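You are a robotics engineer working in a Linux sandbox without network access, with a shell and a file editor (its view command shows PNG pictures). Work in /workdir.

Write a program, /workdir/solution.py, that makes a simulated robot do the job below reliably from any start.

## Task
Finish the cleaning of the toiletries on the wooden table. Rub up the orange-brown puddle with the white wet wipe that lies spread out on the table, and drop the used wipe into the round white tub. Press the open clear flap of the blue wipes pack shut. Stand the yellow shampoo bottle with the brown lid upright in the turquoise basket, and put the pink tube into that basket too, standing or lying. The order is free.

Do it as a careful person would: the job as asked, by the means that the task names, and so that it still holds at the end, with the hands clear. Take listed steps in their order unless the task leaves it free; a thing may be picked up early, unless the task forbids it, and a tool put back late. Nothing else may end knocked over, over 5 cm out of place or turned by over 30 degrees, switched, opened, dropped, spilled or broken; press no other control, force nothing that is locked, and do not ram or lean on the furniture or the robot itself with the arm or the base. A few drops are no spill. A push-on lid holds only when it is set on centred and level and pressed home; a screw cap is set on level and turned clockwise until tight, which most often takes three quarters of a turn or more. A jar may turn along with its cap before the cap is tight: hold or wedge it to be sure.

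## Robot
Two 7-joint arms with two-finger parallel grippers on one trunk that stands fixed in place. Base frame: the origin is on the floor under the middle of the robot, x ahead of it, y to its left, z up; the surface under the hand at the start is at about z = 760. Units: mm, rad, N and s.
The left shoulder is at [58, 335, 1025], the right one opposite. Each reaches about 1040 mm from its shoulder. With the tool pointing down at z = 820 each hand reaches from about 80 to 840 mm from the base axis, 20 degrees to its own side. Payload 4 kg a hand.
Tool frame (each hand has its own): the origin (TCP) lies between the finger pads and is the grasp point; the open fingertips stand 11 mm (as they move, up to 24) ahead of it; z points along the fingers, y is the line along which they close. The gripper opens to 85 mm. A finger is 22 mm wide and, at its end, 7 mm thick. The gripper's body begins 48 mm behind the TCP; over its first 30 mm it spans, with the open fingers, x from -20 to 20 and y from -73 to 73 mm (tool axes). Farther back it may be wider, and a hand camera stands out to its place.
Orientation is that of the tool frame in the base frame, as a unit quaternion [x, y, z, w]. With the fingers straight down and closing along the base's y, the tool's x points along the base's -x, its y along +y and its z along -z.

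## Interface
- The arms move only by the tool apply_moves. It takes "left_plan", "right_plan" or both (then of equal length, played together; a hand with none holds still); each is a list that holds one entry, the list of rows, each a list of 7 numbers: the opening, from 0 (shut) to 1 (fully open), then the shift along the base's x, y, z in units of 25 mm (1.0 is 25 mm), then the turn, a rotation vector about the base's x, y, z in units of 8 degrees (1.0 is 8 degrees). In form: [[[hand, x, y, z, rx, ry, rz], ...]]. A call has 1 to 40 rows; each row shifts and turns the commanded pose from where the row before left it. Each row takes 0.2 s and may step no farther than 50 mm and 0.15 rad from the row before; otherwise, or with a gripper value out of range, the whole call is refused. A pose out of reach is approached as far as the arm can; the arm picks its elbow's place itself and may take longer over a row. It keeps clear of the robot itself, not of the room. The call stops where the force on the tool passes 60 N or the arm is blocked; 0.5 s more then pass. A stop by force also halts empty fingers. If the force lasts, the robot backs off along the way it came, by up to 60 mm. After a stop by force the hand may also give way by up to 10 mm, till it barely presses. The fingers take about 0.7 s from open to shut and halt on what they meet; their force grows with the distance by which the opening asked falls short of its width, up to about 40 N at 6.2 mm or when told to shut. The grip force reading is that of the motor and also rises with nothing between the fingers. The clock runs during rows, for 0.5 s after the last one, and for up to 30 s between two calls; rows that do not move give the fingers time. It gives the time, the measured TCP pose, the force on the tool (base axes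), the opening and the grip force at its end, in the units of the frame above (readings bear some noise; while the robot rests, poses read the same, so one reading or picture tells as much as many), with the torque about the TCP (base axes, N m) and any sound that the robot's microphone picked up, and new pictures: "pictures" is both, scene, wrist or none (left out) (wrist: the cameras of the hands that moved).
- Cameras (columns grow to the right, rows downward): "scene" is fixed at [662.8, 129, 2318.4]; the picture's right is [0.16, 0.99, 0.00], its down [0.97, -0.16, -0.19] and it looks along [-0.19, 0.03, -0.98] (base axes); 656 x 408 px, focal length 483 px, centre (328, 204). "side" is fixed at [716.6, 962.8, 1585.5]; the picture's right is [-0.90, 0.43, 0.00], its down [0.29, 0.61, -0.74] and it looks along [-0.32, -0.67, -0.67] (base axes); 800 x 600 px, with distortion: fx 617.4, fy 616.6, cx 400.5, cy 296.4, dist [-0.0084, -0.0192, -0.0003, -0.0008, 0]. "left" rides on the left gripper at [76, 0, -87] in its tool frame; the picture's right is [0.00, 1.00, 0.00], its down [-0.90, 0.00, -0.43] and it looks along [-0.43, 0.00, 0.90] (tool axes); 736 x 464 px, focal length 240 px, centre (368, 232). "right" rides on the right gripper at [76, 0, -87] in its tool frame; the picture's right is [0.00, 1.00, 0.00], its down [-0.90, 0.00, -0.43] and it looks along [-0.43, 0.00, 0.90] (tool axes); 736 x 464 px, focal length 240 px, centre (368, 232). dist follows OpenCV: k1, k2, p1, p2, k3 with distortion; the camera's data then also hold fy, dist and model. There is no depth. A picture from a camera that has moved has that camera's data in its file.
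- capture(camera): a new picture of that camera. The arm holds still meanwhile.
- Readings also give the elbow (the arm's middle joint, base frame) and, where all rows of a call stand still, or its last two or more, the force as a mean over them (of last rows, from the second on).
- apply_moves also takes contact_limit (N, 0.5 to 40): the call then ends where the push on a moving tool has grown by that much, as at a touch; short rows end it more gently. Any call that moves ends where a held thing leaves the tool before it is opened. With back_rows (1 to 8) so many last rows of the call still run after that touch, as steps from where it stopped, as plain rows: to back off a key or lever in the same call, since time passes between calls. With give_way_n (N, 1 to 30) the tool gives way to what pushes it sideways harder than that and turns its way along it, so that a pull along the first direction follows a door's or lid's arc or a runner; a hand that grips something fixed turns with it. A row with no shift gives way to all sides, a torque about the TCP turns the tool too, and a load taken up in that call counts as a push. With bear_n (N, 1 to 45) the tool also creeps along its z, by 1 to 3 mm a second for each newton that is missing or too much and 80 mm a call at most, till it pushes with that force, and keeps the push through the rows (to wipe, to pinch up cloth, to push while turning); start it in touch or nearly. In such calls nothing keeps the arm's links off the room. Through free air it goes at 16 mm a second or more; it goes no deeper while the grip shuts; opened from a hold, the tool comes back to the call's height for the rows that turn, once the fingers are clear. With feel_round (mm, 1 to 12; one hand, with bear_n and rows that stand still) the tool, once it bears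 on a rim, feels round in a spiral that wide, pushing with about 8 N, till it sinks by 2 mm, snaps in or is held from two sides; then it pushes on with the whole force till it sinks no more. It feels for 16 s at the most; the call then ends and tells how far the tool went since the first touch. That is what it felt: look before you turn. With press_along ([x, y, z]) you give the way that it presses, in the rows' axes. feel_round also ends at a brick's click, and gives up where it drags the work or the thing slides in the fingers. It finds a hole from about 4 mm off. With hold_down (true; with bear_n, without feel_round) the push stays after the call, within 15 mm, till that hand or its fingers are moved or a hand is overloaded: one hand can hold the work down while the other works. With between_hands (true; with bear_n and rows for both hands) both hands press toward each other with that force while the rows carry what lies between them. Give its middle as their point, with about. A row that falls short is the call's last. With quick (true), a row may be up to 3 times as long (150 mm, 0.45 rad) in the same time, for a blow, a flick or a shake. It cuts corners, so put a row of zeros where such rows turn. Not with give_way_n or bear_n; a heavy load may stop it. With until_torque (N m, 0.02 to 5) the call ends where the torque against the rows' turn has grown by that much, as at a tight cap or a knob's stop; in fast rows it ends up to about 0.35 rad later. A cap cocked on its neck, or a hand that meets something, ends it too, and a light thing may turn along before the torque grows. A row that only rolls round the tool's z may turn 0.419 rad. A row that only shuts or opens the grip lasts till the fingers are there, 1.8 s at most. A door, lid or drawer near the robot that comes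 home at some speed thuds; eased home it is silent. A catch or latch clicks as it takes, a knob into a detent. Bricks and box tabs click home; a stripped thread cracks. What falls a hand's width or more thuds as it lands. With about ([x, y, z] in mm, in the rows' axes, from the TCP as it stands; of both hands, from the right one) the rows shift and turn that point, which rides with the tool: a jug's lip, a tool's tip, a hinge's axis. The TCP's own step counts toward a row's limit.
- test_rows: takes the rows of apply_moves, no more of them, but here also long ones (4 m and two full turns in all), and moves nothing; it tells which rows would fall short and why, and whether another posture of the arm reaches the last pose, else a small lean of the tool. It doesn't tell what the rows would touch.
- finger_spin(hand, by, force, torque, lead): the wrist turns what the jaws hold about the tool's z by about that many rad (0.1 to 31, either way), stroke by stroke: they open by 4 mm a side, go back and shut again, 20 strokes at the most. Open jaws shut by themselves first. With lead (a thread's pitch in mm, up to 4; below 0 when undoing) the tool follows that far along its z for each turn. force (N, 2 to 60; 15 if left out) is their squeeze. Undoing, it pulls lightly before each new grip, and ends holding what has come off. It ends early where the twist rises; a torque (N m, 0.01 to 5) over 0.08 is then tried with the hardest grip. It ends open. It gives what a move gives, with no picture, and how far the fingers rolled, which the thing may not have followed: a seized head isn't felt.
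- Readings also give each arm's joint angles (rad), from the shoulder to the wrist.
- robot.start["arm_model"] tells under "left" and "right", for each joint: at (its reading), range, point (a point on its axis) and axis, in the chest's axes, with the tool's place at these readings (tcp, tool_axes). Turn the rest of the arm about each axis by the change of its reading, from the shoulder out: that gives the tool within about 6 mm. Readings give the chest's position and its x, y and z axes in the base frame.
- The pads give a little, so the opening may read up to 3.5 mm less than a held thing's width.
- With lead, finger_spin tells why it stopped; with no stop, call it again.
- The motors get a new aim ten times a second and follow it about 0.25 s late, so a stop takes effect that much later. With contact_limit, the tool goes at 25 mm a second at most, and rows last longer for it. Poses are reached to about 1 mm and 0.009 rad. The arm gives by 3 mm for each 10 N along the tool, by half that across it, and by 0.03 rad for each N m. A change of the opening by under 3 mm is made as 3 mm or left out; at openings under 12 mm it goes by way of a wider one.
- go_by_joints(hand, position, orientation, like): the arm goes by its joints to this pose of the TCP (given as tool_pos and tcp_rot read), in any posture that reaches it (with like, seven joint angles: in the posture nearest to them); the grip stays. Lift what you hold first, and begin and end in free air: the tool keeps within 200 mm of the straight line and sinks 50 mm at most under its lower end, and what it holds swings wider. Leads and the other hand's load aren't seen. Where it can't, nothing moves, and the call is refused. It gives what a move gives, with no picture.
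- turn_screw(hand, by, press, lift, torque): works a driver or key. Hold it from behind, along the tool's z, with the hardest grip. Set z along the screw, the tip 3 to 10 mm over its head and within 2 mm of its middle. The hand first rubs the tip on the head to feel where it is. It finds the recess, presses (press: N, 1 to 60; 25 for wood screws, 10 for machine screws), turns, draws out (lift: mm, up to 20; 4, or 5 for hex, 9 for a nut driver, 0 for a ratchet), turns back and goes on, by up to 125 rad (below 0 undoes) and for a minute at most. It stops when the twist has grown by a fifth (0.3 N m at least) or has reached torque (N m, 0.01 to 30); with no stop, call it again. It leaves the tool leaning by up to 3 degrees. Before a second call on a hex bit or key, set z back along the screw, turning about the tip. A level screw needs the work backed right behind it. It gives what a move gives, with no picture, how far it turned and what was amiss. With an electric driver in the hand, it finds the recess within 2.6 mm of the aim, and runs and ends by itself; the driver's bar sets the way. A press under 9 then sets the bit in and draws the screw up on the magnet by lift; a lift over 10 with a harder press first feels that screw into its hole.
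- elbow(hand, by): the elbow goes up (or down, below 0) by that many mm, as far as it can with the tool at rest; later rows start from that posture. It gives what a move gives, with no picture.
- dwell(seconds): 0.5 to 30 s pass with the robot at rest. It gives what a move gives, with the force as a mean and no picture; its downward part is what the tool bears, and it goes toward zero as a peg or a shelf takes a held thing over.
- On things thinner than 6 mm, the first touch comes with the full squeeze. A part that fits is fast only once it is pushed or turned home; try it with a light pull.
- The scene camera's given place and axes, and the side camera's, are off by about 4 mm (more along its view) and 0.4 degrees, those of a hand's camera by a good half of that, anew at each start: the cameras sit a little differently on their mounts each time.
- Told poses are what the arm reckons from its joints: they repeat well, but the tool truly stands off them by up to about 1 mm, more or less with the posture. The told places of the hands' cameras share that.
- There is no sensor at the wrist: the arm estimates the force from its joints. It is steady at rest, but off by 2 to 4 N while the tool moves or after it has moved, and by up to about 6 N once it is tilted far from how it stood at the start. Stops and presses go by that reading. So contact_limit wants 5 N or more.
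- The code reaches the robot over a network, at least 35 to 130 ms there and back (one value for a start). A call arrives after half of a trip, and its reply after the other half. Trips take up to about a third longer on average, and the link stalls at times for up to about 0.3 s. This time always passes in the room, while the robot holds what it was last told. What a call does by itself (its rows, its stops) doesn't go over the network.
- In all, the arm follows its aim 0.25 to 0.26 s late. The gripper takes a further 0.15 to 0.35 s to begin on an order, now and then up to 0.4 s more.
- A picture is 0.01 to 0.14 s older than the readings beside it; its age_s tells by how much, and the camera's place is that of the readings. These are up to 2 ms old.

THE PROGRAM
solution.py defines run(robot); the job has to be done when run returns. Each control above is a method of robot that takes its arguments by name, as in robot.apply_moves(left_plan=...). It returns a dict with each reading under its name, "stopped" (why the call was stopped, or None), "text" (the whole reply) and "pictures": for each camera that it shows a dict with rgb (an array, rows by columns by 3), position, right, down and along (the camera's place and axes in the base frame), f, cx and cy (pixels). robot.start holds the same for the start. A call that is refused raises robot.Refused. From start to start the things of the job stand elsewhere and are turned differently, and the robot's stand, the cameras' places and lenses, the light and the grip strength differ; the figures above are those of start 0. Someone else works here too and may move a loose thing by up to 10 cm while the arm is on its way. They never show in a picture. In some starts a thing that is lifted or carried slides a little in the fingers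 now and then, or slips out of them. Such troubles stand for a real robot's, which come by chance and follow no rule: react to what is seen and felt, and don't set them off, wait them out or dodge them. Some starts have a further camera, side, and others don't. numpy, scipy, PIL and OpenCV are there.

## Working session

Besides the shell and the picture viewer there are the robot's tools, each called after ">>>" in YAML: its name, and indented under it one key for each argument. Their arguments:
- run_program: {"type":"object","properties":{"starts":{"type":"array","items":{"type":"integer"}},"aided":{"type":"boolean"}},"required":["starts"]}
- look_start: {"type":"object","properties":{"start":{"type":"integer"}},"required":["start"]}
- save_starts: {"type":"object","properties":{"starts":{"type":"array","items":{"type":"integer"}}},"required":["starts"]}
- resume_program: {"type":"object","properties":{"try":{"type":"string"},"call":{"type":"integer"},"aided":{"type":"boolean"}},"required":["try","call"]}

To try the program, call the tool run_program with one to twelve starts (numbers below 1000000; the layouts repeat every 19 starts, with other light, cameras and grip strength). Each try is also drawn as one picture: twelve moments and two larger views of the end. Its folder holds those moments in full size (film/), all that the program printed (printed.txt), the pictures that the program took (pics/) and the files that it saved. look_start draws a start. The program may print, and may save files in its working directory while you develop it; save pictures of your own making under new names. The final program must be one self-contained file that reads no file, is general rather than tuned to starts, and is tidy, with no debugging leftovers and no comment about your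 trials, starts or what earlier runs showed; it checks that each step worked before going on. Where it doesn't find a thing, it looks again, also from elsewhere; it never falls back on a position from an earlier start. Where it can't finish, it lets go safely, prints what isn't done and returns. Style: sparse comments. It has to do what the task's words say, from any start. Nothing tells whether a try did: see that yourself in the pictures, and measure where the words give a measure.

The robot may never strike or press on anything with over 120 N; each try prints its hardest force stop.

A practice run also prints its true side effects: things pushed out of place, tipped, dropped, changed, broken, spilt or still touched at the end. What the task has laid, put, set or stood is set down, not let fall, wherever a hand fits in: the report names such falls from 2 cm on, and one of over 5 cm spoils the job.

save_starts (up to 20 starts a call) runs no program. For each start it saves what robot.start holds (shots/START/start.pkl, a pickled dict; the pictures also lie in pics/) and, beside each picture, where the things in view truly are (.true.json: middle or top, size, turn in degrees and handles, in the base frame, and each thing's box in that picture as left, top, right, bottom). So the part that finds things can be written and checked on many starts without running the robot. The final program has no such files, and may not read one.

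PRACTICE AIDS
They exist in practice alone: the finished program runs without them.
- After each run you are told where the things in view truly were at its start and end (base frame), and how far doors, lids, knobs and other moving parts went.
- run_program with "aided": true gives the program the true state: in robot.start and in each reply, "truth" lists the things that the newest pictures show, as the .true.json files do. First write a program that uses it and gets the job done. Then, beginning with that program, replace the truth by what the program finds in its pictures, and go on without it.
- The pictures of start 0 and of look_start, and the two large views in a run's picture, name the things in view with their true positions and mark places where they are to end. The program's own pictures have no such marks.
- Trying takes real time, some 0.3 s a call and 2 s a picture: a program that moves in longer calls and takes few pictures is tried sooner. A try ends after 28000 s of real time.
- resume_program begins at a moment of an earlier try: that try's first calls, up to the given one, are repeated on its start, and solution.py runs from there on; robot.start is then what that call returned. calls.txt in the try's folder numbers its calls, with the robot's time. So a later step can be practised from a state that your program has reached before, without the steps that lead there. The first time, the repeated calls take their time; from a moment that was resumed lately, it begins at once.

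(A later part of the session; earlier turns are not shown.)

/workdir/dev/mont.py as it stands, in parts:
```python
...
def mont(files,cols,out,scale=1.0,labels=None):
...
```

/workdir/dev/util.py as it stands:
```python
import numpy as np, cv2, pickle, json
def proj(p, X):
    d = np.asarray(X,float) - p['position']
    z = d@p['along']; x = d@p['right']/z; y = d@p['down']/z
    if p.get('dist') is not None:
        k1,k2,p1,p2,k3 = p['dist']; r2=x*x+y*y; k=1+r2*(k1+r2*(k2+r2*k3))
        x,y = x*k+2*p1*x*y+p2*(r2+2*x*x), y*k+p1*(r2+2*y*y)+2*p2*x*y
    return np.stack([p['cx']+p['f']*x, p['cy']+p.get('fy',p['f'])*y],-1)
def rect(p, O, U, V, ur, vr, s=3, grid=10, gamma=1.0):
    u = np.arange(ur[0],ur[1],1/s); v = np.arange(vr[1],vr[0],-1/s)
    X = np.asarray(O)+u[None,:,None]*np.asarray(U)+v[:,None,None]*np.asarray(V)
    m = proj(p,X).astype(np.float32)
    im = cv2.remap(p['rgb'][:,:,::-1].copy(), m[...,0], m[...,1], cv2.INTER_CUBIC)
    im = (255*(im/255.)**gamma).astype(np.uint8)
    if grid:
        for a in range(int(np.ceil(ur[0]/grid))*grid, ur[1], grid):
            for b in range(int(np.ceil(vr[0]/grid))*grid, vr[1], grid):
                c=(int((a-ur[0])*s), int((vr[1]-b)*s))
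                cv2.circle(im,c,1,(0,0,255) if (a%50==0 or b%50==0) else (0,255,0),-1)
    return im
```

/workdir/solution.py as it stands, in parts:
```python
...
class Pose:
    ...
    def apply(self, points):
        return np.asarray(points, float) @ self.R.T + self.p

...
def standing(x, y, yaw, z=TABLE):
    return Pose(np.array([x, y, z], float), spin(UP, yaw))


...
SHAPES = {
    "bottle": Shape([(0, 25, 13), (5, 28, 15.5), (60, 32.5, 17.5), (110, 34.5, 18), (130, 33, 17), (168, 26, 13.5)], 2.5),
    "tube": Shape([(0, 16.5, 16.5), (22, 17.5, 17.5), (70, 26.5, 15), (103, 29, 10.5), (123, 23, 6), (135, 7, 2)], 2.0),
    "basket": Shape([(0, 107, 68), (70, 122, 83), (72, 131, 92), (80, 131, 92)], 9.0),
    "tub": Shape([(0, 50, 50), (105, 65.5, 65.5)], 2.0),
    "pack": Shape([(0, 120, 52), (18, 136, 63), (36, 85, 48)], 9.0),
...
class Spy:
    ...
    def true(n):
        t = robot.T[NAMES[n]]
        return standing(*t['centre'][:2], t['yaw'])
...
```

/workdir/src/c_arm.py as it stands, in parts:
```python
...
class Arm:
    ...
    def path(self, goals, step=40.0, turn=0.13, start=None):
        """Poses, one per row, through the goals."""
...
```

>>> run_program:
  starts: [1,2,3,4,5,6,7,8,9,10]
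  aided: true

```text
start 1: the program ran to its end; ended at 149 s after 69 calls; force stops 0; side effects: none; picture: runs/008_start1/film.png
truly, at the start (base frame, mm): wet wipe middle [371.0, -25.0, 761.0], its own corners [[451.0, 41.0, 760.0], [273.0, 11.0, 760.0], [280.0, -26.0, 761.0], [457.0, 4.0, 761.0]], 66% lying open; waste tub middle [292.0, 428.0, 813.0], turned 172.0 degrees; wipes pack flap middle [434.0, -296.0, 823.0], turned to 120.0 degrees (shut 0.0, open 176.0); shampoo bottle middle [521.0, 105.0, 833.0], turned -2.0 degrees; basket top [598.0, 352.0, 764.0], turned 89.0 degrees; face wash tube middle [854.0, 222.0, 833.0], turned -82.0 degrees; plastic basket middle [598.0, 352.0, 800.0], turned 89.0 degrees; shampoo bottle lid middle [521.0, 105.0, 915.0], turned to -0.0 degrees (shut 0.0, open 150.0); wipes pack middle [427.0, -254.0, 778.0], turned -170.0 degrees
truly, at the end (base frame, mm): wet wipe middle [371.0, -25.0, 761.0], its own corners [[451.0, 41.0, 760.0], [273.0, 11.0, 760.0], [280.0, -26.0, 761.0], [457.0, 4.0, 761.0]], 66% lying open; waste tub middle [292.0, 428.0, 813.0], turned 172.0 degrees; wipes pack flap middle [434.0, -296.0, 823.0], turned to 120.0 degrees (shut 0.0, open 176.0); shampoo bottle middle [598.0, 321.0, 836.0], turned 30.0 degrees; basket top [598.0, 352.0, 764.0], turned 89.0 degrees; face wash tube middle [854.0, 222.0, 833.0], turned -82.0 degrees; plastic basket middle [598.0, 352.0, 800.0], turned 89.0 degrees; shampoo bottle lid middle [598.0, 321.0, 918.0], turned to -0.0 degrees (shut 0.0, open 150.0); wipes pack middle [427.0, -254.0, 778.0], turned -170.0 degrees; sponge middle [550.0, 670.0, 776.0]; body wash bottle lid middle [838.0, -248.0, 889.0], turned to -0.0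 degrees (shut 0.0, open 150.0); sun lotion tube middle [833.0, -354.0, 833.0], turned -98.0 degrees
truly, parts that move: wipes pack flap turns from 0 (shut) to 176 (open) degrees: 120 at the start, 120 to 120 on the way, 120 at the end; shampoo bottle lid turns from 0 (shut) to 150 (open) degrees: -0 at the start, -0 to -0 on the way, -0 at the end; body wash bottle lid turns from 0 (shut) to 150 (open) degrees: -0 at the start, -0 to -0 on the way, -0 at the end
TROUBLE the left arm did not reach its goal
TROUBLE the left arm did not reach its goal
TROUBLE the left arm did not reach its goal

start 2: the program ran to its end; ended at 93 s after 61 calls; force stops 0; side effects: basket was pushed out of place; picture: runs/008_start2/film.png
truly, at the start (base frame, mm): wet wipe middle [371.0, 25.0, 761.0], its own corners [[451.0, 91.0, 760.0], [273.0, 61.0, 760.0], [280.0, 24.0, 761.0], [457.0, 54.0, 761.0]], 66% lying open; waste tub middle [325.0, 514.0, 813.0], turned -178.0 degrees; wipes pack flap middle [434.0, -246.0, 823.0], turned to 120.0 degrees (shut 0.0, open 176.0); shampoo bottle middle [701.0, 119.0, 833.0], turned 84.0 degrees; basket top [699.0, 406.0, 764.0], turned -103.0 degrees; face wash tube middle [854.0, 272.0, 833.0], turned -82.0 degrees; plastic basket middle [699.0, 406.0, 800.0], turned -103.0 degrees; wipes pack middle [427.0, -204.0, 778.0], turned -170.0 degrees; shampoo bottle lid middle [701.0, 119.0, 915.0], turned to -0.0 degrees (shut 0.0, open 150.0); bottle cap middle [840.0, -97.0, 932.0], turned -90.0 degrees; bottle cap middle [854.0, -9.0, 920.0], turned -88.0 degrees
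truly, at the end (base frame, mm): wet wipe middle [371.0, 25.0, 761.0], its own corners [[451.0, 91.0, 760.0], [273.0, 61.0, 760.0], [280.0, 24.0, 761.0], [457.0, 54.0, 761.0]], 66% lying open; waste tub middle [325.0, 514.0, 813.0], turned -178.0 degrees; wipes pack flap middle [434.0, -246.0, 823.0], turned to 120.0 degrees (shut 0.0, open 176.0); shampoo bottle middle [697.0, 594.0, 833.0], turned 138.0 degrees; basket top [726.0, 749.0, 764.0], turned -115.0 degrees; face wash tube middle [751.0, 803.0, 836.0], turned -83.0 degrees; plastic basket middle [726.0, 749.0, 800.0], turned -115.0 degrees; shampoo bottle lid middle [697.0, 594.0, 915.0], turned to -0.0 degrees (shut 0.0, open 150.0); wipes pack middle [427.0, -204.0, 778.0], turned -170.0 degrees; sun lotion tube middle [833.0, -304.0, 833.0], turned -98.0 degrees; body wash bottle lid middle [838.0, -198.0, 889.0], turned to -0.0 degrees (shut 0.0, open 150.0); bottle cap middle [852.0, 188.0, 924.0], turned -87.0 degrees
truly, parts that move: wipes pack flap turns from 0 (shut) to 176 (open) degrees: 120 at the start, 120 to 120 on the way, 120 at the end; shampoo bottle lid turns from 0 (shut) to 150 (open) degrees: -0 at the start, -0 to -0 on the way, -0 at the end; body wash bottle lid turns from 0 (shut) to 150 (open) degrees: -0 at the start, -0 to -0 on the way, -0 at the end; soap pump slides from 0 (shut) to 13 (open) mm: -0 at the start, -0 to -0 on the way, -0 at the end

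start 3: the program ran to its end; ended at 105 s after 55 calls; force stops 0; side effects: none; picture: runs/008_start3/film.png
truly, at the start (base frame, mm): wet wipe middle [371.0, -75.0, 761.0], its own corners [[451.0, -9.0, 760.0], [273.0, -39.0, 760.0], [280.0, -76.0, 761.0], [457.0, -46.0, 761.0]], 66% lying open; waste tub middle [477.0, 482.0, 813.0], turned -162.0 degrees; wipes pack flap middle [434.0, -346.0, 823.0], turned to 120.0 degrees (shut 0.0, open 176.0); shampoo bottle middle [704.0, -226.0, 833.0], turned -9.0 degrees; basket top [625.0, 188.0, 764.0], turned 63.0 degrees; face wash tube middle [854.0, 172.0, 833.0], turned -82.0 degrees; plastic basket middle [625.0, 188.0, 800.0], turned 63.0 degrees; shampoo bottle lid middle [704.0, -226.0, 915.0], turned to -0.0 degrees (shut 0.0, open 150.0); wipes pack middle [427.0, -304.0, 778.0], turned -170.0 degrees; bottle cap middle [840.0, -197.0, 932.0], turned -90.0 degrees; body wash bottle lid middle [838.0, -298.0, 889.0], turned to -0.0 degrees (shut 0.0, open 150.0)
truly, at the end (base frame, mm): wet wipe middle [371.0, -75.0, 761.0], its own corners [[451.0, -9.0, 760.0], [273.0, -39.0, 760.0], [280.0, -76.0, 761.0], [457.0, -46.0, 761.0]], 66% lying open; waste tub middle [477.0, 482.0, 813.0], turned -162.0 degrees; wipes pack flap middle [434.0, -346.0, 823.0], turned to 120.0 degrees (shut 0.0, open 176.0); shampoo bottle middle [651.0, 237.0, 836.0], turned -31.0 degrees; basket top [625.0, 188.0, 764.0], turned 63.0 degrees; face wash tube middle [603.0, 144.0, 836.0], turned -96.0 degrees; plastic basket middle [625.0, 188.0, 800.0], turned 63.0 degrees; shampoo bottle lid middle [651.0, 237.0, 918.0], turned to -0.0 degrees (shut 0.0, open 150.0); wipes pack middle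 [427.0, -304.0, 778.0], turned -170.0 degrees; sponge middle [550.0, 620.0, 776.0]; tube cap middle [603.0, 144.0, 774.0], turned -96.0 degrees; body wash bottle lid middle [838.0, -298.0, 889.0], turned to -0.0 degrees (shut 0.0, open 150.0); bottle cap middle [840.0, -197.0, 932.0], turned -90.0 degrees; sun lotion tube middle [833.0, -404.0, 833.0], turned -98.0 degrees
truly, parts that move: wipes pack flap turns from 0 (shut) to 176 (open) degrees: 120 at the start, 120 to 120 on the way, 120 at the end; shampoo bottle lid turns from 0 (shut) to 150 (open) degrees: -0 at the start, -0 to -0 on the way, -0 at the end; body wash bottle lid turns from 0 (shut) to 150 (open) degrees: -0 at the start, -0 to -0 on the way, -0 at the end; soap pump slides from 0 (shut) to 13 (open) mm: -0 at the start, -0 to -0 on the way, -0 at the end

start 4: the program ran to its end; ended at 97 s after 57 calls; force stops 0; side effects: none; picture: runs/008_start4/film.png
truly, at the start (base frame, mm): wet wipe middle [371.0, -75.0, 761.0], its own corners [[451.0, -9.0, 760.0], [273.0, -39.0, 760.0], [280.0, -76.0, 761.0], [457.0, -46.0, 761.0]], 66% lying open; waste tub middle [285.0, 510.0, 813.0], turned 106.0 degrees; wipes pack flap middle [434.0, -346.0, 823.0], turned to 120.0 degrees (shut 0.0, open 176.0); shampoo bottle middle [586.0, -8.0, 833.0], turned 3.0 degrees; basket top [649.0, 352.0, 764.0], turned 44.0 degrees; face wash tube middle [854.0, 172.0, 833.0], turned -82.0 degrees; plastic basket middle [649.0, 352.0, 800.0], turned 44.0 degrees; shampoo bottle lid middle [586.0, -8.0, 915.0], turned to -0.0 degrees (shut 0.0, open 150.0); wipes pack middle [427.0, -304.0, 778.0], turned -170.0 degrees
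truly, at the end (base frame, mm): wet wipe middle [371.0, -75.0, 761.0], its own corners [[451.0, -9.0, 760.0], [273.0, -39.0, 760.0], [280.0, -76.0, 761.0], [457.0, -46.0, 761.0]], 66% lying open; waste tub middle [285.0, 510.0, 813.0], turned 106.0 degrees; wipes pack flap middle [434.0, -346.0, 823.0], turned to 120.0 degrees (shut 0.0, open 176.0); shampoo bottle middle [687.0, 390.0, 836.0], turned -30.0 degrees; basket top [649.0, 352.0, 764.0], turned 44.0 degrees; face wash tube middle [610.0, 319.0, 836.0], turned -64.0 degrees; plastic basket middle [649.0, 352.0, 800.0], turned 44.0 degrees; shampoo bottle lid middle [687.0, 390.0, 918.0], turned to -0.0 degrees (shut 0.0, open 150.0); wipes pack middle [427.0, -304.0, 778.0], turned -170.0 degrees; tube cap middle [610.0, 319.0, 774.0], turned -64.0 degrees; sponge middle [550.0, 620.0, 776.0]; body wash bottle lid middle [838.0, -298.0, 889.0], turned to -0.0 degrees (shut 0.0, open 150.0); bottle cap middle [840.0, -197.0, 932.0], turned -90.0 degrees; sun lotion tube middle [833.0, -404.0, 833.0], turned -98.0 degrees
truly, parts that move: wipes pack flap turns from 0 (shut) to 176 (open) degrees: 120 at the start, 120 to 120 on the way, 120 at the end; shampoo bottle lid turns from 0 (shut) to 150 (open) degrees: -0 at the start, -0 to -0 on the way, -0 at the end; body wash bottle lid turns from 0 (shut) to 150 (open) degrees: -0 at the start, -0 to -0 on the way, -0 at the end

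start 5: the program ran to its end; ended at 99 s after 55 calls; force stops 0; side effects: none; picture: runs/008_start5/film.png
truly, at the start (base frame, mm): wet wipe middle [371.0, 25.0, 761.0], its own corners [[451.0, 91.0, 760.0], [273.0, 61.0, 760.0], [280.0, 24.0, 761.0], [457.0, 54.0, 761.0]], 66% lying open; waste tub middle [309.0, 441.0, 813.0], turned 90.0 degrees; wipes pack flap middle [434.0, -246.0, 823.0], turned to 120.0 degrees (shut 0.0, open 176.0); shampoo bottle middle [517.0, -62.0, 833.0], turned 77.0 degrees; basket top [630.0, 456.0, 764.0], turned -21.0 degrees; face wash tube middle [854.0, 272.0, 833.0], turned -82.0 degrees; plastic basket middle [630.0, 456.0, 800.0], turned -21.0 degrees; shampoo bottle lid middle [517.0, -62.0, 915.0], turned to -0.0 degrees (shut 0.0, open 150.0); wipes pack middle [427.0, -204.0, 778.0], turned -170.0 degrees; bottle cap middle [840.0, -97.0, 932.0], turned -90.0 degrees; bottle cap middle [854.0, -9.0, 920.0], turned -88.0 degrees
truly, at the end (base frame, mm): wet wipe middle [371.0, 25.0, 761.0], its own corners [[451.0, 91.0, 760.0], [273.0, 61.0, 760.0], [280.0, 24.0, 761.0], [457.0, 54.0, 761.0]], 66% lying open; waste tub middle [309.0, 441.0, 813.0], turned 90.0 degrees; wipes pack flap middle [434.0, -246.0, 823.0], turned to 120.0 degrees (shut 0.0, open 176.0); shampoo bottle middle [602.0, 467.0, 836.0], turned 106.0 degrees; basket top [630.0, 456.0, 764.0], turned -21.0 degrees; face wash tube middle [681.0, 438.0, 836.0], turned -37.0 degrees; plastic basket middle [630.0, 456.0, 800.0], turned -21.0 degrees; shampoo bottle lid middle [602.0, 467.0, 918.0], turned to -0.0 degrees (shut 0.0, open 150.0); wipes pack middle [427.0, -204.0, 778.0], turned -170.0 degrees;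 tube cap middle [681.0, 438.0, 774.0], turned -37.0 degrees; sun lotion tube middle [833.0, -304.0, 833.0], turned -98.0 degrees; body wash bottle lid middle [838.0, -198.0, 889.0], turned to -0.0 degrees (shut 0.0, open 150.0); bottle cap middle [852.0, 188.0, 924.0], turned -87.0 degrees
truly, parts that move: wipes pack flap turns from 0 (shut) to 176 (open) degrees: 120 at the start, 120 to 120 on the way, 120 at the end; shampoo bottle lid turns from 0 (shut) to 150 (open) degrees: -0 at the start, -0 to -0 on the way, -0 at the end; body wash bottle lid turns from 0 (shut) to 150 (open) degrees: -0 at the start, -0 to -0 on the way, -0 at the end; soap pump slides from 0 (shut) to 13 (open) mm: -0 at the start, -0 to -0 on the way, -0 at the end

start 6: the program ran to its end; ended at 114 s after 58 calls; force stops 0; side effects: none; picture: runs/008_start6/film.png
truly, at the start (base frame, mm): wet wipe middle [371.0, 25.0, 761.0], its own corners [[451.0, 91.0, 760.0], [273.0, 61.0, 760.0], [280.0, 24.0, 761.0], [457.0, 54.0, 761.0]], 66% lying open; waste tub middle [515.0, 510.0, 813.0], turned -148.0 degrees; wipes pack flap middle [434.0, -246.0, 823.0], turned to 120.0 degrees (shut 0.0, open 176.0); shampoo bottle middle [638.0, -92.0, 833.0], turned -124.0 degrees; basket top [617.0, 230.0, 764.0], turned 113.0 degrees; face wash tube middle [854.0, 272.0, 833.0], turned -82.0 degrees; plastic basket middle [617.0, 230.0, 800.0], turned 113.0 degrees; shampoo bottle lid middle [638.0, -92.0, 915.0], turned to -0.0 degrees (shut 0.0, open 150.0); wipes pack middle [427.0, -204.0, 778.0], turned -170.0 degrees; bottle cap middle [840.0, -97.0, 932.0], turned -90.0 degrees
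truly, at the end (base frame, mm): wet wipe middle [371.0, 25.0, 761.0], its own corners [[451.0, 91.0, 760.0], [273.0, 61.0, 760.0], [280.0, 24.0, 761.0], [457.0, 54.0, 761.0]], 66% lying open; waste tub middle [515.0, 510.0, 813.0], turned -148.0 degrees; wipes pack flap middle [434.0, -246.0, 823.0], turned to 120.0 degrees (shut 0.0, open 176.0); shampoo bottle middle [596.0, 280.0, 836.0], turned -150.0 degrees; basket top [617.0, 230.0, 764.0], turned 113.0 degrees; face wash tube middle [638.0, 182.0, 836.0], turned -67.0 degrees; plastic basket middle [617.0, 230.0, 800.0], turned 113.0 degrees; shampoo bottle lid middle [596.0, 280.0, 918.0], turned to -0.0 degrees (shut 0.0, open 150.0); wipes pack middle [427.0, -204.0, 778.0], turned -170.0 degrees; tube cap middle [638.0, 182.0, 774.0], turned -67.0 degrees; sun lotion tube middle [833.0, -304.0, 833.0], turned -98.0 degrees; body wash bottle lid middle [838.0, -198.0, 889.0], turned to -0.0 degrees (shut 0.0, open 150.0); bottle cap middle [852.0, 188.0, 924.0], turned -87.0 degrees
truly, parts that move: wipes pack flap turns from 0 (shut) to 176 (open) degrees: 120 at the start, 120 to 120 on the way, 120 at the end; shampoo bottle lid turns from 0 (shut) to 150 (open) degrees: -0 at the start, -0 to -0 on the way, -0 at the end; body wash bottle lid turns from 0 (shut) to 150 (open) degrees: -0 at the start, -0 to -0 on the way, -0 at the end

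start 7: the program ran to its end; ended at 97 s after 55 calls; force stops 0; side effects: none; picture: runs/008_start7/film.png
truly, at the start (base frame, mm): wet wipe middle [371.0, 25.0, 761.0], its own corners [[451.0, 91.0, 760.0], [273.0, 61.0, 760.0], [280.0, 24.0, 761.0], [457.0, 54.0, 761.0]], 66% lying open; waste tub middle [393.0, 632.0, 813.0], turned -154.0 degrees; wipes pack flap middle [434.0, -246.0, 823.0], turned to 120.0 degrees (shut 0.0, open 176.0); shampoo bottle middle [600.0, -36.0, 833.0], turned -171.0 degrees; basket top [671.0, 376.0, 764.0], turned 122.0 degrees; face wash tube middle [854.0, 272.0, 833.0], turned -82.0 degrees; plastic basket middle [671.0, 376.0, 800.0], turned 122.0 degrees; shampoo bottle lid middle [600.0, -36.0, 915.0], turned to -0.0 degrees (shut 0.0, open 150.0); wipes pack middle [427.0, -204.0, 778.0], turned -170.0 degrees; bottle cap middle [840.0, -97.0, 932.0], turned -90.0 degrees
truly, at the end (base frame, mm): wet wipe middle [371.0, 25.0, 761.0], its own corners [[451.0, 91.0, 760.0], [273.0, 61.0, 760.0], [280.0, 24.0, 761.0], [457.0, 54.0, 761.0]], 66% lying open; waste tub middle [393.0, 632.0, 813.0], turned -154.0 degrees; wipes pack flap middle [434.0, -246.0, 823.0], turned to 120.0 degrees (shut 0.0, open 176.0); shampoo bottle middle [642.0, 423.0, 836.0], turned -149.0 degrees; basket top [671.0, 376.0, 764.0], turned 122.0 degrees; face wash tube middle [702.0, 334.0, 836.0], turned -71.0 degrees; plastic basket middle [671.0, 376.0, 800.0], turned 122.0 degrees; shampoo bottle lid middle [642.0, 423.0, 918.0], turned to -0.0 degrees (shut 0.0, open 150.0); wipes pack middle [427.0, -204.0, 778.0], turned -170.0 degrees; tube cap middle [702.0, 334.0, 774.0], turned -71.0 degrees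; sun lotion tube middle [833.0, -304.0, 833.0], turned -98.0 degrees; body wash bottle lid middle [838.0, -198.0, 889.0], turned to -0.0 degrees (shut 0.0, open 150.0); bottle cap middle [852.0, 188.0, 924.0], turned -87.0 degrees
truly, parts that move: wipes pack flap turns from 0 (shut) to 176 (open) degrees: 120 at the start, 120 to 120 on the way, 120 at the end; shampoo bottle lid turns from 0 (shut) to 150 (open) degrees: -0 at the start, -0 to -0 on the way, -0 at the end; body wash bottle lid turns from 0 (shut) to 150 (open) degrees: -0 at the start, -0 to -0 on the way, -0 at the end; soap pump slides from 0 (shut) to 13 (open) mm: -0 at the start, -0 to -0 on the way, -0 at the end

start 8: the program ran to its end; ended at 94 s after 56 calls; force stops 0; side effects: none; picture: runs/008_start8/film.png
truly, at the start (base frame, mm): wet wipe middle [421.0, -25.0, 761.0], its own corners [[501.0, 41.0, 760.0], [323.0, 11.0, 760.0], [330.0, -26.0, 761.0], [507.0, 4.0, 761.0]], 66% lying open; waste tub middle [407.0, 417.0, 813.0], turned -134.0 degrees; wipes pack flap middle [484.0, -296.0, 823.0], turned to 120.0 degrees (shut 0.0, open 176.0); shampoo bottle middle [762.0, -231.0, 833.0], turned -106.0 degrees; basket top [712.0, 213.0, 764.0], turned -93.0 degrees; face wash tube middle [904.0, 222.0, 833.0], turned -82.0 degrees; plastic basket middle [712.0, 213.0, 800.0], turned -93.0 degrees; wipes pack middle [477.0, -254.0, 778.0], turned -170.0 degrees; shampoo bottle lid middle [762.0, -231.0, 915.0], turned to -0.0 degrees (shut 0.0, open 150.0)
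truly, at the end (base frame, mm): wet wipe middle [421.0, -25.0, 761.0], its own corners [[501.0, 41.0, 760.0], [323.0, 11.0, 760.0], [330.0, -26.0, 761.0], [507.0, 4.0, 761.0]], 66% lying open; waste tub middle [407.0, 417.0, 813.0], turned -134.0 degrees; wipes pack flap middle [484.0, -296.0, 823.0], turned to 120.0 degrees (shut 0.0, open 176.0); shampoo bottle middle [714.0, 269.0, 836.0], turned -168.0 degrees; basket top [712.0, 213.0, 764.0], turned -93.0 degrees; face wash tube middle [710.0, 161.0, 836.0], turned -80.0 degrees; plastic basket middle [712.0, 213.0, 800.0], turned -93.0 degrees; shampoo bottle lid middle [714.0, 269.0, 918.0], turned to -0.0 degrees (shut 0.0, open 150.0); wipes pack middle [477.0, -254.0, 778.0], turned -170.0 degrees; sponge middle [600.0, 670.0, 776.0]; tube cap middle [710.0, 161.0, 774.0], turned -80.0 degrees
truly, parts that move: wipes pack flap turns from 0 (shut) to 176 (open) degrees: 120 at the start, 120 to 120 on the way, 120 at the end; shampoo bottle lid turns from 0 (shut) to 150 (open) degrees: -0 at the start, -0 to -0 on the way, -0 at the end; body wash bottle lid turns from 0 (shut) to 150 (open) degrees: -0 at the start, -0 to -0 on the way, -0 at the end

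start 9: the program ran to its end; ended at 110 s after 58 calls; force stops 0; side effects: none; picture: runs/008_start9/film.png
truly, at the start (base frame, mm): wet wipe middle [371.0, -25.0, 761.0], its own corners [[451.0, 41.0, 760.0], [273.0, 11.0, 760.0], [280.0, -26.0, 761.0], [457.0, 4.0, 761.0]], 66% lying open; waste tub middle [440.0, 490.0, 813.0], turned -106.0 degrees; wipes pack flap middle [434.0, -296.0, 823.0], turned to 120.0 degrees (shut 0.0, open 176.0); shampoo bottle middle [679.0, -118.0, 833.0], turned 40.0 degrees; basket top [574.0, 156.0, 764.0], turned 91.0 degrees; face wash tube middle [854.0, 222.0, 833.0], turned -82.0 degrees; plastic basket middle [574.0, 156.0, 800.0], turned 91.0 degrees; shampoo bottle lid middle [679.0, -118.0, 915.0], turned to -0.0 degrees (shut 0.0, open 150.0); wipes pack middle [427.0, -254.0, 778.0], turned -170.0 degrees
truly, at the end (base frame, mm): wet wipe middle [371.0, -25.0, 761.0], its own corners [[451.0, 41.0, 760.0], [273.0, 11.0, 760.0], [280.0, -26.0, 761.0], [457.0, 4.0, 761.0]], 66% lying open; waste tub middle [440.0, 490.0, 813.0], turned -106.0 degrees; wipes pack flap middle [434.0, -296.0, 823.0], turned to 120.0 degrees (shut 0.0, open 176.0); shampoo bottle middle [572.0, 211.0, 836.0], turned 15.0 degrees; basket top [574.0, 156.0, 764.0], turned 91.0 degrees; face wash tube middle [575.0, 102.0, 836.0], turned -82.0 degrees; plastic basket middle [574.0, 156.0, 800.0], turned 91.0 degrees; shampoo bottle lid middle [572.0, 211.0, 918.0], turned to -0.0 degrees (shut 0.0, open 150.0); wipes pack middle [427.0, -254.0, 778.0], turned -170.0 degrees; tube cap middle [575.0, 102.0, 774.0], turned -82.0 degrees; sponge middle [550.0, 670.0, 776.0]; body wash bottle lid middle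 [838.0, -248.0, 889.0], turned to -0.0 degrees (shut 0.0, open 150.0); sun lotion tube middle [833.0, -354.0, 833.0], turned -98.0 degrees
truly, parts that move: wipes pack flap turns from 0 (shut) to 176 (open) degrees: 120 at the start, 120 to 120 on the way, 120 at the end; shampoo bottle lid turns from 0 (shut) to 150 (open) degrees: -0 at the start, -0 to -0 on the way, -0 at the end; body wash bottle lid turns from 0 (shut) to 150 (open) degrees: -0 at the start, -0 to -0 on the way, -0 at the end

start 10: the program ran to its end; ended at 105 s after 57 calls; force stops 0; side effects: none; picture: runs/008_start10/film.png
truly, at the start (base frame, mm): wet wipe middle [421.0, 25.0, 761.0], its own corners [[501.0, 91.0, 760.0], [323.0, 61.0, 760.0], [330.0, 24.0, 761.0], [507.0, 54.0, 761.0]], 66% lying open; waste tub middle [342.0, 377.0, 813.0], turned -72.0 degrees; wipes pack flap middle [484.0, -246.0, 823.0], turned to 120.0 degrees (shut 0.0, open 176.0); shampoo bottle middle [618.0, 58.0, 833.0], turned -41.0 degrees; basket top [680.0, 438.0, 764.0], turned -158.0 degrees; face wash tube middle [904.0, 272.0, 833.0], turned -82.0 degrees; plastic basket middle [680.0, 438.0, 800.0], turned -158.0 degrees; shampoo bottle lid middle [618.0, 58.0, 915.0], turned to -0.0 degrees (shut 0.0, open 150.0); wipes pack middle [477.0, -204.0, 778.0], turned -170.0 degrees
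truly, at the end (base frame, mm): wet wipe middle [421.0, 25.0, 761.0], its own corners [[501.0, 91.0, 760.0], [323.0, 61.0, 760.0], [330.0, 24.0, 761.0], [507.0, 54.0, 761.0]], 66% lying open; waste tub middle [342.0, 377.0, 813.0], turned -72.0 degrees; wipes pack flap middle [484.0, -246.0, 823.0], turned to 120.0 degrees (shut 0.0, open 176.0); shampoo bottle middle [628.0, 415.0, 836.0], turned -45.0 degrees; basket top [680.0, 438.0, 764.0], turned -158.0 degrees; face wash tube middle [726.0, 461.0, 836.0], turned -7.0 degrees; plastic basket middle [680.0, 438.0, 800.0], turned -158.0 degrees; shampoo bottle lid middle [628.0, 415.0, 918.0], turned to -0.0 degrees (shut 0.0, open 150.0); wipes pack middle [477.0, -204.0, 778.0], turned -170.0 degrees; tube cap middle [726.0, 461.0, 774.0], turned -7.0 degrees
truly, parts that move: wipes pack flap turns from 0 (shut) to 176 (open) degrees: 120 at the start, 120 to 120 on the way, 120 at the end; shampoo bottle lid turns from 0 (shut) to 150 (open) degrees: -0 at the start, -0 to -0 on the way, -0 at the end; soap pump slides from 0 (shut) to 13 (open) mm: -0 at the start, -0 to -0 on the way, -0 at the end; body wash bottle lid turns from 0 (shut) to 150 (open) degrees: -0 at the start, -0 to -0 on the way, -0 at the end
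```

```bash
cd /workdir; cut -c1-150 runs/008_start2/log.txt | sed -n '3,62p' | grep -v "^      TRUE face wash"; echo; sed -n 3,8p runs/008_start1/log.txt | cut -c1-150; echo; grep -hE "TRUE (plastic|waste|wet|wipes)" runs/008_start{1,3,4,5,6,7,8,9,10}/log.txt
```

```text
PLAN tube left cost 1.45 1.10 h 96.21752285801745 w 22.849766493267968 tilt 53 az -54 place [55.  0.  4.] az -75 dt 2.3
   #6 t=16.6 left 10 [818.5, 321.3, 901.4] F [-2.0, 0.6, 1.6] op 58.5 q [-0.5, 1.1, -0.6, 1.0, -0.4, 0.9, 1.5]  
   #7 t=18.1 left elbow [817.9, 321.5, 901.8] F [-1.3, 1.1, 1.5] op 58.5 q [-0.4, 1.1, -0.4, 1.0, -0.7, 0.9, 1.7]  
   #9 t=19.5 left 4 [853.3, 273.6, 855.9] F [-1.2, 1.2, 1.8] op 58.5 q [-0.3, 1.2, -0.4, 0.9, -0.7, 0.8, 1.7]  
   #10 t=21.4 left 1 [853.3, 273.2, 857.2] F [-1.7, 0.2, 3.6] op 30.0 q [-0.3, 1.2, -0.4, 0.9, -0.7, 0.8, 1.6]  
   #11 t=22.4 left 2 [853.0, 273.7, 884.7] F [-0.4, 0.6, -0.6] op 30.0 q [-0.3, 1.1, -0.3, 0.9, -0.7, 0.9, 1.6]  
   #13 t=25.9 left 12 [710.1, 460.6, 960.8] F [-1.4, 0.2, 0.5] op 30.0 q [-0.7, 1.0, -0.4, 1.0, -0.7, 1.2, 1.8]  
   #16 t=27.4 left 4 [711.2, 461.6, 884.8] F [-0.9, 0.7, 1.3] op 30.0 q [-0.7, 1.1, -0.4, 1.1, -0.7, 1.1, 1.9]  
   #17 t=30.2 left 12 [710.1, 460.7, 860.3] F [-0.3, -0.3, 2.3] op 30.0 q [-0.7, 1.1, -0.3, 1.1, -0.7, 1.1, 2.0] stopped in row 11 (left hand): the fo
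   #18 t=31.4 left 1 [710.0, 460.7, 860.2] F [-0.3, -0.2, 2.2] op 42.8 q [-0.7, 1.1, -0.3, 1.1, -0.7, 1.1, 2.0]  
   #19 t=32.8 left 4 [680.7, 511.6, 906.5] F [0.6, -0.7, 0.7] op 42.8 q [-0.8, 1.1, -0.3, 1.0, -0.7, 1.3, 1.9]  
   #21 t=34.2 left 4 [653.5, 512.0, 1049.9] F [-1.4, -0.3, 0.7] op 85.2 q [-0.8, 0.9, -0.4, 1.0, -0.6, 1.5, 1.7]  
   #22 t=38.0 left go_by_joints [479.9, 380.1, 1079.7] F [-0.1, 0.6, 0.9] op 85.2 q [-0.4, 0.1, -0.2, 1.7, -0.2, 1.0, 0.7]  
PLAN bottle left cost 0.36 0.32 h 127.65685424949238 w 34.23431457505076 tilt 45 az 84 place [30.  0.  4.] az 105 dt 10.6
   #23 t=45.9 left 17 [708.5, 178.4, 940.4] F [-1.2, 1.4, 1.0] op 58.5 q [-0.1, 1.1, -0.1, 0.7, -0.7, 1.5, -1.3]  
   #25 t=47.3 left 4 [700.2, 123.6, 887.2] F [-0.8, 1.7, 1.5] op 58.5 q [-0.1, 1.1, -0.1, 0.9, -0.7, 1.3, -1.2]  
   #26 t=48.7 left 1 [700.4, 124.0, 887.5] F [-0.8, 1.8, 1.2] op 35.5 q [-0.1, 1.1, -0.1, 0.9, -0.7, 1.3, -1.2]  
      TRUE shampoo bottle [701.0, 119.0, 833.0] -> [700.0, 119.0, 834.0] 84.0 1
   #27 t=49.8 left 3 [701.8, 124.6, 917.5] F [-1.7, 1.0, 0.5] op 33.5 q [-0.1, 1.1, -0.1, 0.8, -0.7, 1.4, -1.3]  
      TRUE shampoo bottle [700.0, 119.0, 834.0] -> [702.0, 117.0, 835.0] 87.0 1
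   #29 t=53.5 left 13 [691.5, 382.4, 992.3] F [-0.7, 0.6, -0.2] op 33.5 q [-0.4, 0.9, -0.0, 0.9, -0.7, 1.5, -1.3]  
      TRUE shampoo bottle [702.0, 117.0, 835.0] -> [695.0, 375.0, 910.0] 108.0 2
      TRUE plastic basket [699.0, 406.0, 800.0] -> [705.0, 541.0, 800.0] -108.0 0
   #32 t=55.4 left 5 [683.9, 493.1, 991.3] F [-0.8, -0.7, -0.3] op 33.5 q [-0.6, 0.7, 0.0, 1.3, -0.9, 1.2, -1.4]  
      TRUE shampoo bottle [695.0, 375.0, 910.0] -> [691.0, 488.0, 909.0] 137.0 2
      TRUE plastic basket [705.0, 541.0, 800.0] -> [716.0, 644.0, 800.0] -114.0 0
   #35 t=57.0 left 4 [689.9, 597.0, 991.8] F [-1.2, 0.4, -0.5] op 33.5 q [-0.7, 0.9, 0.0, 0.9, -0.8, 1.4, -1.4]  
      TRUE shampoo bottle [691.0, 488.0, 909.0] -> [697.0, 592.0, 910.0] 138.0 1
      TRUE plastic basket [716.0, 644.0, 800.0] -> [726.0, 747.0, 800.0] -115.0 0
   #38 t=58.5 left 4 [689.1, 598.5, 916.5] F [-0.9, 1.4, 0.0] op 33.5 q [-0.7, 1.0, 0.0, 1.0, -0.9, 1.3, -1.3]  
      TRUE shampoo bottle [697.0, 592.0, 910.0] -> [696.0, 593.0, 834.0] 138.0 1
      TRUE plastic basket [726.0, 747.0, 800.0] -> [726.0, 749.0, 800.0] -115.0 0
   #39 t=59.7 left 12 [689.4, 597.8, 915.8] F [-0.3, 0.7, 0.6] op 33.5 q [-0.7, 1.0, 0.0, 1.0, -0.9, 1.3, -1.3] stopped in row 3 (left hand): the forc
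   #40 t=60.9 left 1 [689.5, 597.8, 915.8] F [-0.3, 1.0, 1.2] op 54.0 q [-0.7, 1.0, 0.0, 1.0, -0.9, 1.3, -1.3]  
      TRUE shampoo bottle [696.0, 593.0, 834.0] -> [697.0, 594.0, 833.0] 138.0 0
   #41 t=62.3 left 4 [651.3, 635.9, 969.0] F [-0.5, 0.6, -0.4] op 54.0 q [-0.8, 0.9, 0.0, 1.0, -0.8, 1.4, -1.3]  
   #43 t=63.5 left 3 [634.0, 636.2, 1049.6] F [-1.7, -0.2, 0.8] op 84.8 q [-0.8, 0.8, 0.0, 0.9, -0.8, 1.5, -1.4]  
   #44 t=70.3 left go_by_joints [479.6, 379.8, 1080.0] F [0.2, -0.1, 1.2] op 84.8 q [-0.5, 0.1, -0.2, 1.7, -0.2, 1.1, 0.7]  
   #45 t=72.9 right 6 [427.7, -204.8, 960.2] F [-0.4, 0.0, -0.8] op 85.2 q [0.1, 0.1, -0.3, 2.1, 0.1, 0.7, -0.3]  
   #47 t=74.1 right 3 [426.2, -203.5, 900.4] F [0.2, 1.0, 0.1] op 85.2 q [0.2, 0.4, -0.2, 1.9, 0.1, 0.9, -0.3]  
   #49 t=76.3 right 4 [426.9, -203.4, 1049.6] F [0.0, 0.8, -1.9] op 85.2 q [0.1, 0.2, -0.2, 1.6, 0.1, 1.3, -0.2]  
   #50 t=79.7 right go_by_joints [479.9, -380.2, 1079.7] F [-0.4, 1.5, -0.5] op 85.2 q [-0.4, 0.1, -0.2, 1.7, -0.2, 1.1, 0.7]  
   #51 t=82.3 left 9 [350.9, 114.9, 930.9] F [-2.3, 1.4, 2.2] op 84.8 q [0.4, 0.2, -0.3, 2.1, 0.3, 0.8, -1.0]  
   #53 t=85.1 left 11 [370.5, 24.6, 821.4] F [0.1, 0.2, 2.0] op 84.8 q [0.4, 0.7, -0.6, 1.8, 0.5, 0.8, 0.1]  
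   #55 t=89.1 left 13 [326.1, 513.6, 950.3] F [-0.4, 1.2, 0.3] op 84.8 q [-0.8, 0.2, -0.2, 2.0, 0.0, 1.0, 0.6]  
   #57 t=91.1 left 3 [326.0, 513.6, 1049.5] F [-1.4, -0.7, 0.2] op 84.8 q [-0.8, 0.1, -0.2, 1.8, 0.0, 1.3, 0.6]  
   #58 t=93.0 left go_by_joints [479.8, 379.7, 1079.9] F [-1.6, -0.1, 1.4] op 84.8 q [-0.6, 0.1, -0.3, 1.7, -0.2, 1.1, 0.7]  

PLAN tube left cost 1.17 0.81 h 96.0 w 22.90909090909091 tilt 60 az 118 place [55. -0.  4.] az 105 dt 38.9
   #6 t=30.0 left 22 [682.6, 321.3, 968.7] F [-0.5, -2.2, -0.9] op 55.1 q [-0.2, 1.2, -0.0, 0.2, -0.4, 2.0, -1.1]  
   #7 t=30.7 left 9 [684.3, 320.3, 968.0] F [-0.8, -1.5, -0.3] op 55.1 q [-0.2, 1.2, -0.0, 0.2, -0.4, 2.0, -1.1]  
   #8 t=31.8 left 9 [689.6, 319.6, 965.1] F [-0.4, -2.8, 0.5] op 55.1 q [-0.2, 1.2, -0.4, 0.1, -0.1, 2.1, -1.1]  
   #11 t=32.7 left 1 [689.6, 319.5, 965.2] F [-0.4, -2.8, 0.5] op 55.1 q [-0.2, 1.2, -0.4, 0.1, -0.1, 2.1, -1.1]  
   #12 t=33.5 left 4 [689.7, 320.2, 966.0] F [-0.3, -3.3, 0.3] op 55.1 q [-0.2, 1.3, -0.4, 0.1, -0.1, 2.1, -1.1]  
```

```bash
cd /workdir; python3 - <<'E'
import sys; sys.path.insert(0,'dev')
from util import *; from mont import mont
P=pickle.load(open('runs/008_start2/pics.pkl','rb')); print([c for c,_,_ in P])
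Q=pickle.load(open('runs/008_start5/pics.pkl','rb')); print([c for c,_,_ in Q])
ims=[P[k][1]['rgb'][:,:,::-1].copy() for k in (1,2,3,4,5,8,9)]+[Q[k][1]['rgb'][:,:,::-1].copy() for k in (8,9,10,12,17)]
mont(ims,3,'dev/m1.png',0.85)
E
```

```text
['scene', 'left', 'right', 'left', 'left', 'left', 'scene', 'left', 'left', 'left', 'left', 'scene', 'left', 'scene', 'left', 'scene', 'left', 'right', 'right', 'left', 'left', 'left', 'scene', 'left', 'right']
['scene', 'left', 'right', 'left', 'left', 'left', 'scene', 'left', 'left', 'left', 'left', 'scene', 'left', 'right', 'right', 'left', 'left', 'left', 'scene', 'left', 'right']
```

View /workdir/dev/m1.png

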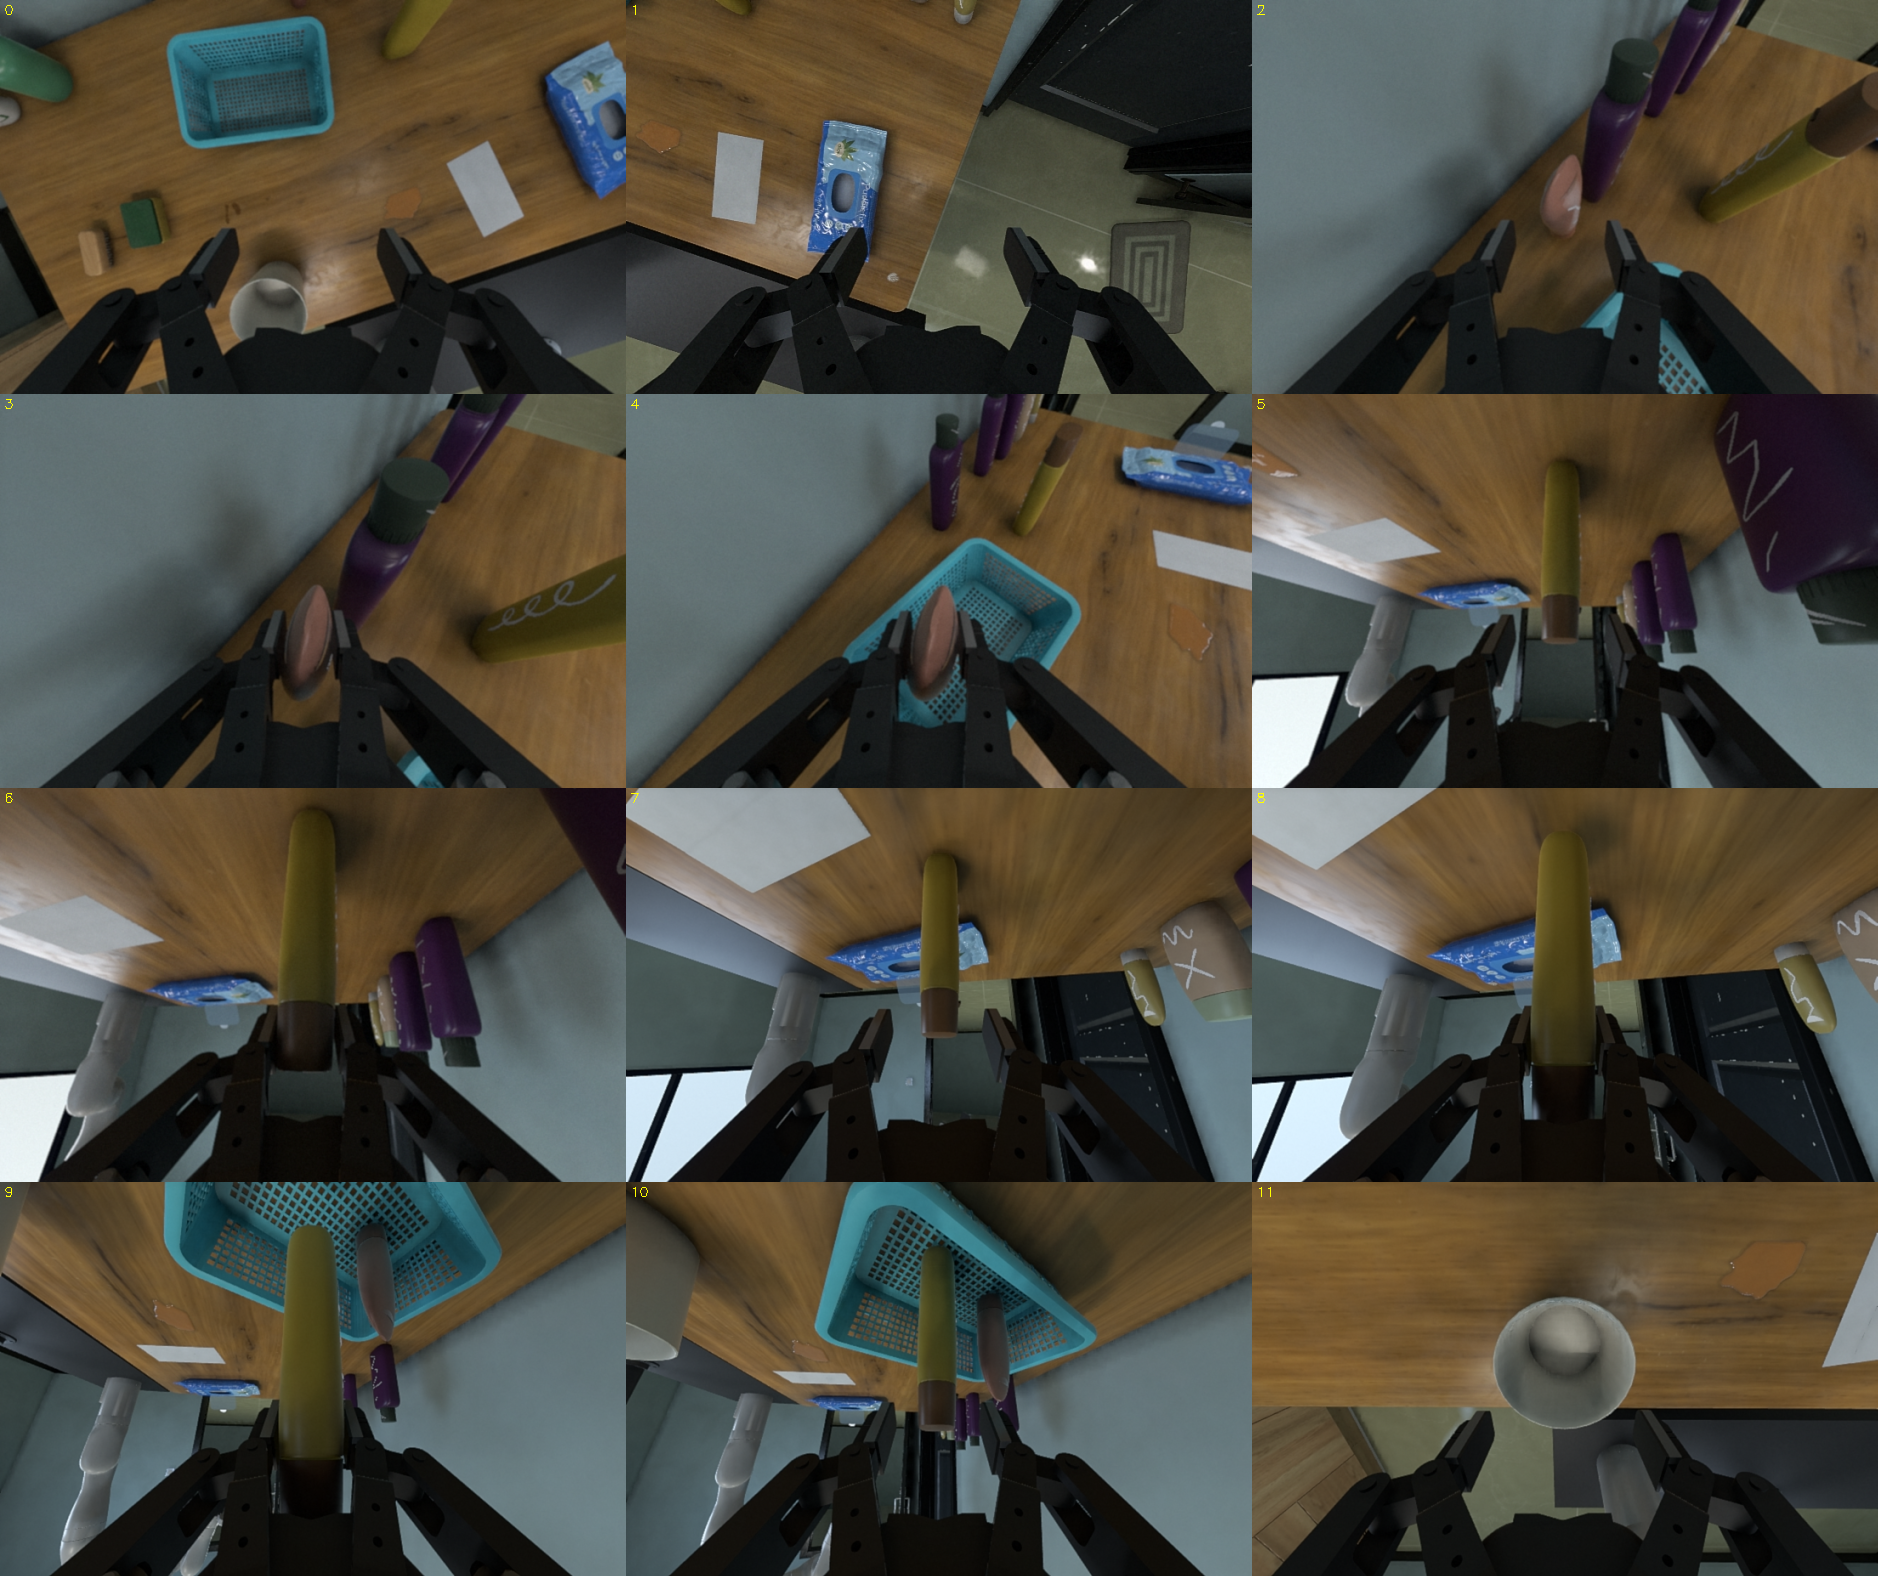

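```bash
cd /workdir; cat > dev/data.py <<'E'
import pickle, glob, json, os, numpy as np
NAMES = dict(bottle='shampoo bottle', tube='face wash tube', basket='plastic basket', tub='waste tub', pack='wipes pack', wipe='wet wipe')
def shots(s):
    st=pickle.load(open(f'/workdir/shots/{s}/start.pkl','rb'))
    T={}
    for f in glob.glob(f'/workdir/shots/{s}/pics/*.true.json'):
        for t in json.load(open(f))['things']: T[t['name']]=t
    pics = st['pictures'] if 'pictures' in st else {c:st[c] for c in ('scene','side','left','right') if c in st}
    return st, pics, T
E
cat > dev/col.py <<'E'
import sys; sys.path[:0]=['/workdir','/workdir/dev']
from util import *; from data import *
from solution import *
def sil(p,X,er=1):
    m=np.zeros(p['rgb'].shape[:2],np.uint8)
    if ((X-p['position'])@p['along']).min()<20: return m>0
    cv2.fillConvexPoly(m,cv2.convexHull(np.round(proj(p,X)).astype(np.int32)),1)
    return cv2.erode(m,np.ones((3,3),np.uint8),iterations=er)>0
rows={}; px={}
for s in range(20):
    st,pics,T=shots(s)
    P={n:standing(*T[NAMES[n]]['centre'][:2],T[NAMES[n]].get('yaw',0)) for n in NAMES}
    off=P['wipe'].p-[371,25,760]
    for c,p in pics.items():
        rgb=cv2.GaussianBlur(p['rgb'].astype(np.float32),(0,0),0.7)
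        hsv=cv2.cvtColor(rgb/255,cv2.COLOR_RGB2HSV)
        B=SHAPES['bottle'].skin
        ring=np.array([[np.cos(a),np.sin(a),0] for a in np.arange(0,6.28,.3)])
        M={'wood':sil(p,np.array([[250,-350,760],[250,800,760],[800,800,760],[800,-350,760]])+off)&(abs(hsv[...,0]-32)<14)&(hsv[...,1]>.3),
           'yellow':sil(p,P['bottle'].apply(B[B[:,2]<100]))&~sil(p,P['bottle'].apply(B[B[:,2]>125]),0),
           'lid':sil(p,P['bottle'].apply(B[B[:,2]>135])),
           'tube':sil(p,P['tube'].apply(SHAPES['tube'].skin)),
           'tub':sil(p,P['tub'].apply(SHAPES['tub'].skin),3),
           'wipe':sil(p,np.array(T['wet wipe']['corners']),2),
           'pud':sil(p,ring*20+[396,180,760]+off),
           'peach':sil(p,ring*12+[838,-198,830]+off),
           'wall':sil(p,np.array([[1000,100,1000],[1000,500,1000],[1000,500,900],[1000,100,900]])+off,2),
           }
        ref=np.median(rgb[M['wood']],0)
        for k,m in M.items():
            if m.sum()<15: continue
            v=rgb[m]; med=np.median(v,0)
            if med.max()<45: continue
            n=med/ref*np.array([130,91,48.])
            h=lambda x:cv2.cvtColor(np.float32([[x]])/255,cv2.COLOR_RGB2HSV)[0,0]
            a,b=h(med),h(n); a[0]=(a[0]+60)%360-60;b[0]=(b[0]+60)%360-60
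            rows.setdefault(k,[]).append([*a,*b])
for k,r in rows.items():
    r=np.array(r); print('%-7s'%k,len(r),' | '.join(' '.join('%.2f'%x if j%3 else '%.0f'%x for x in np.percentile(r[:,j],[3,15,50,85,97])) for j in range(6)))
E
python3 dev/col.py
```

```text
Traceback (most recent call last):
  File "/workdir/dev/col.py", line 13, in <module>
    off=P['wipe'].p-[371,25,760]
        ~^^^^^^^^
KeyError: 'wipe'
```

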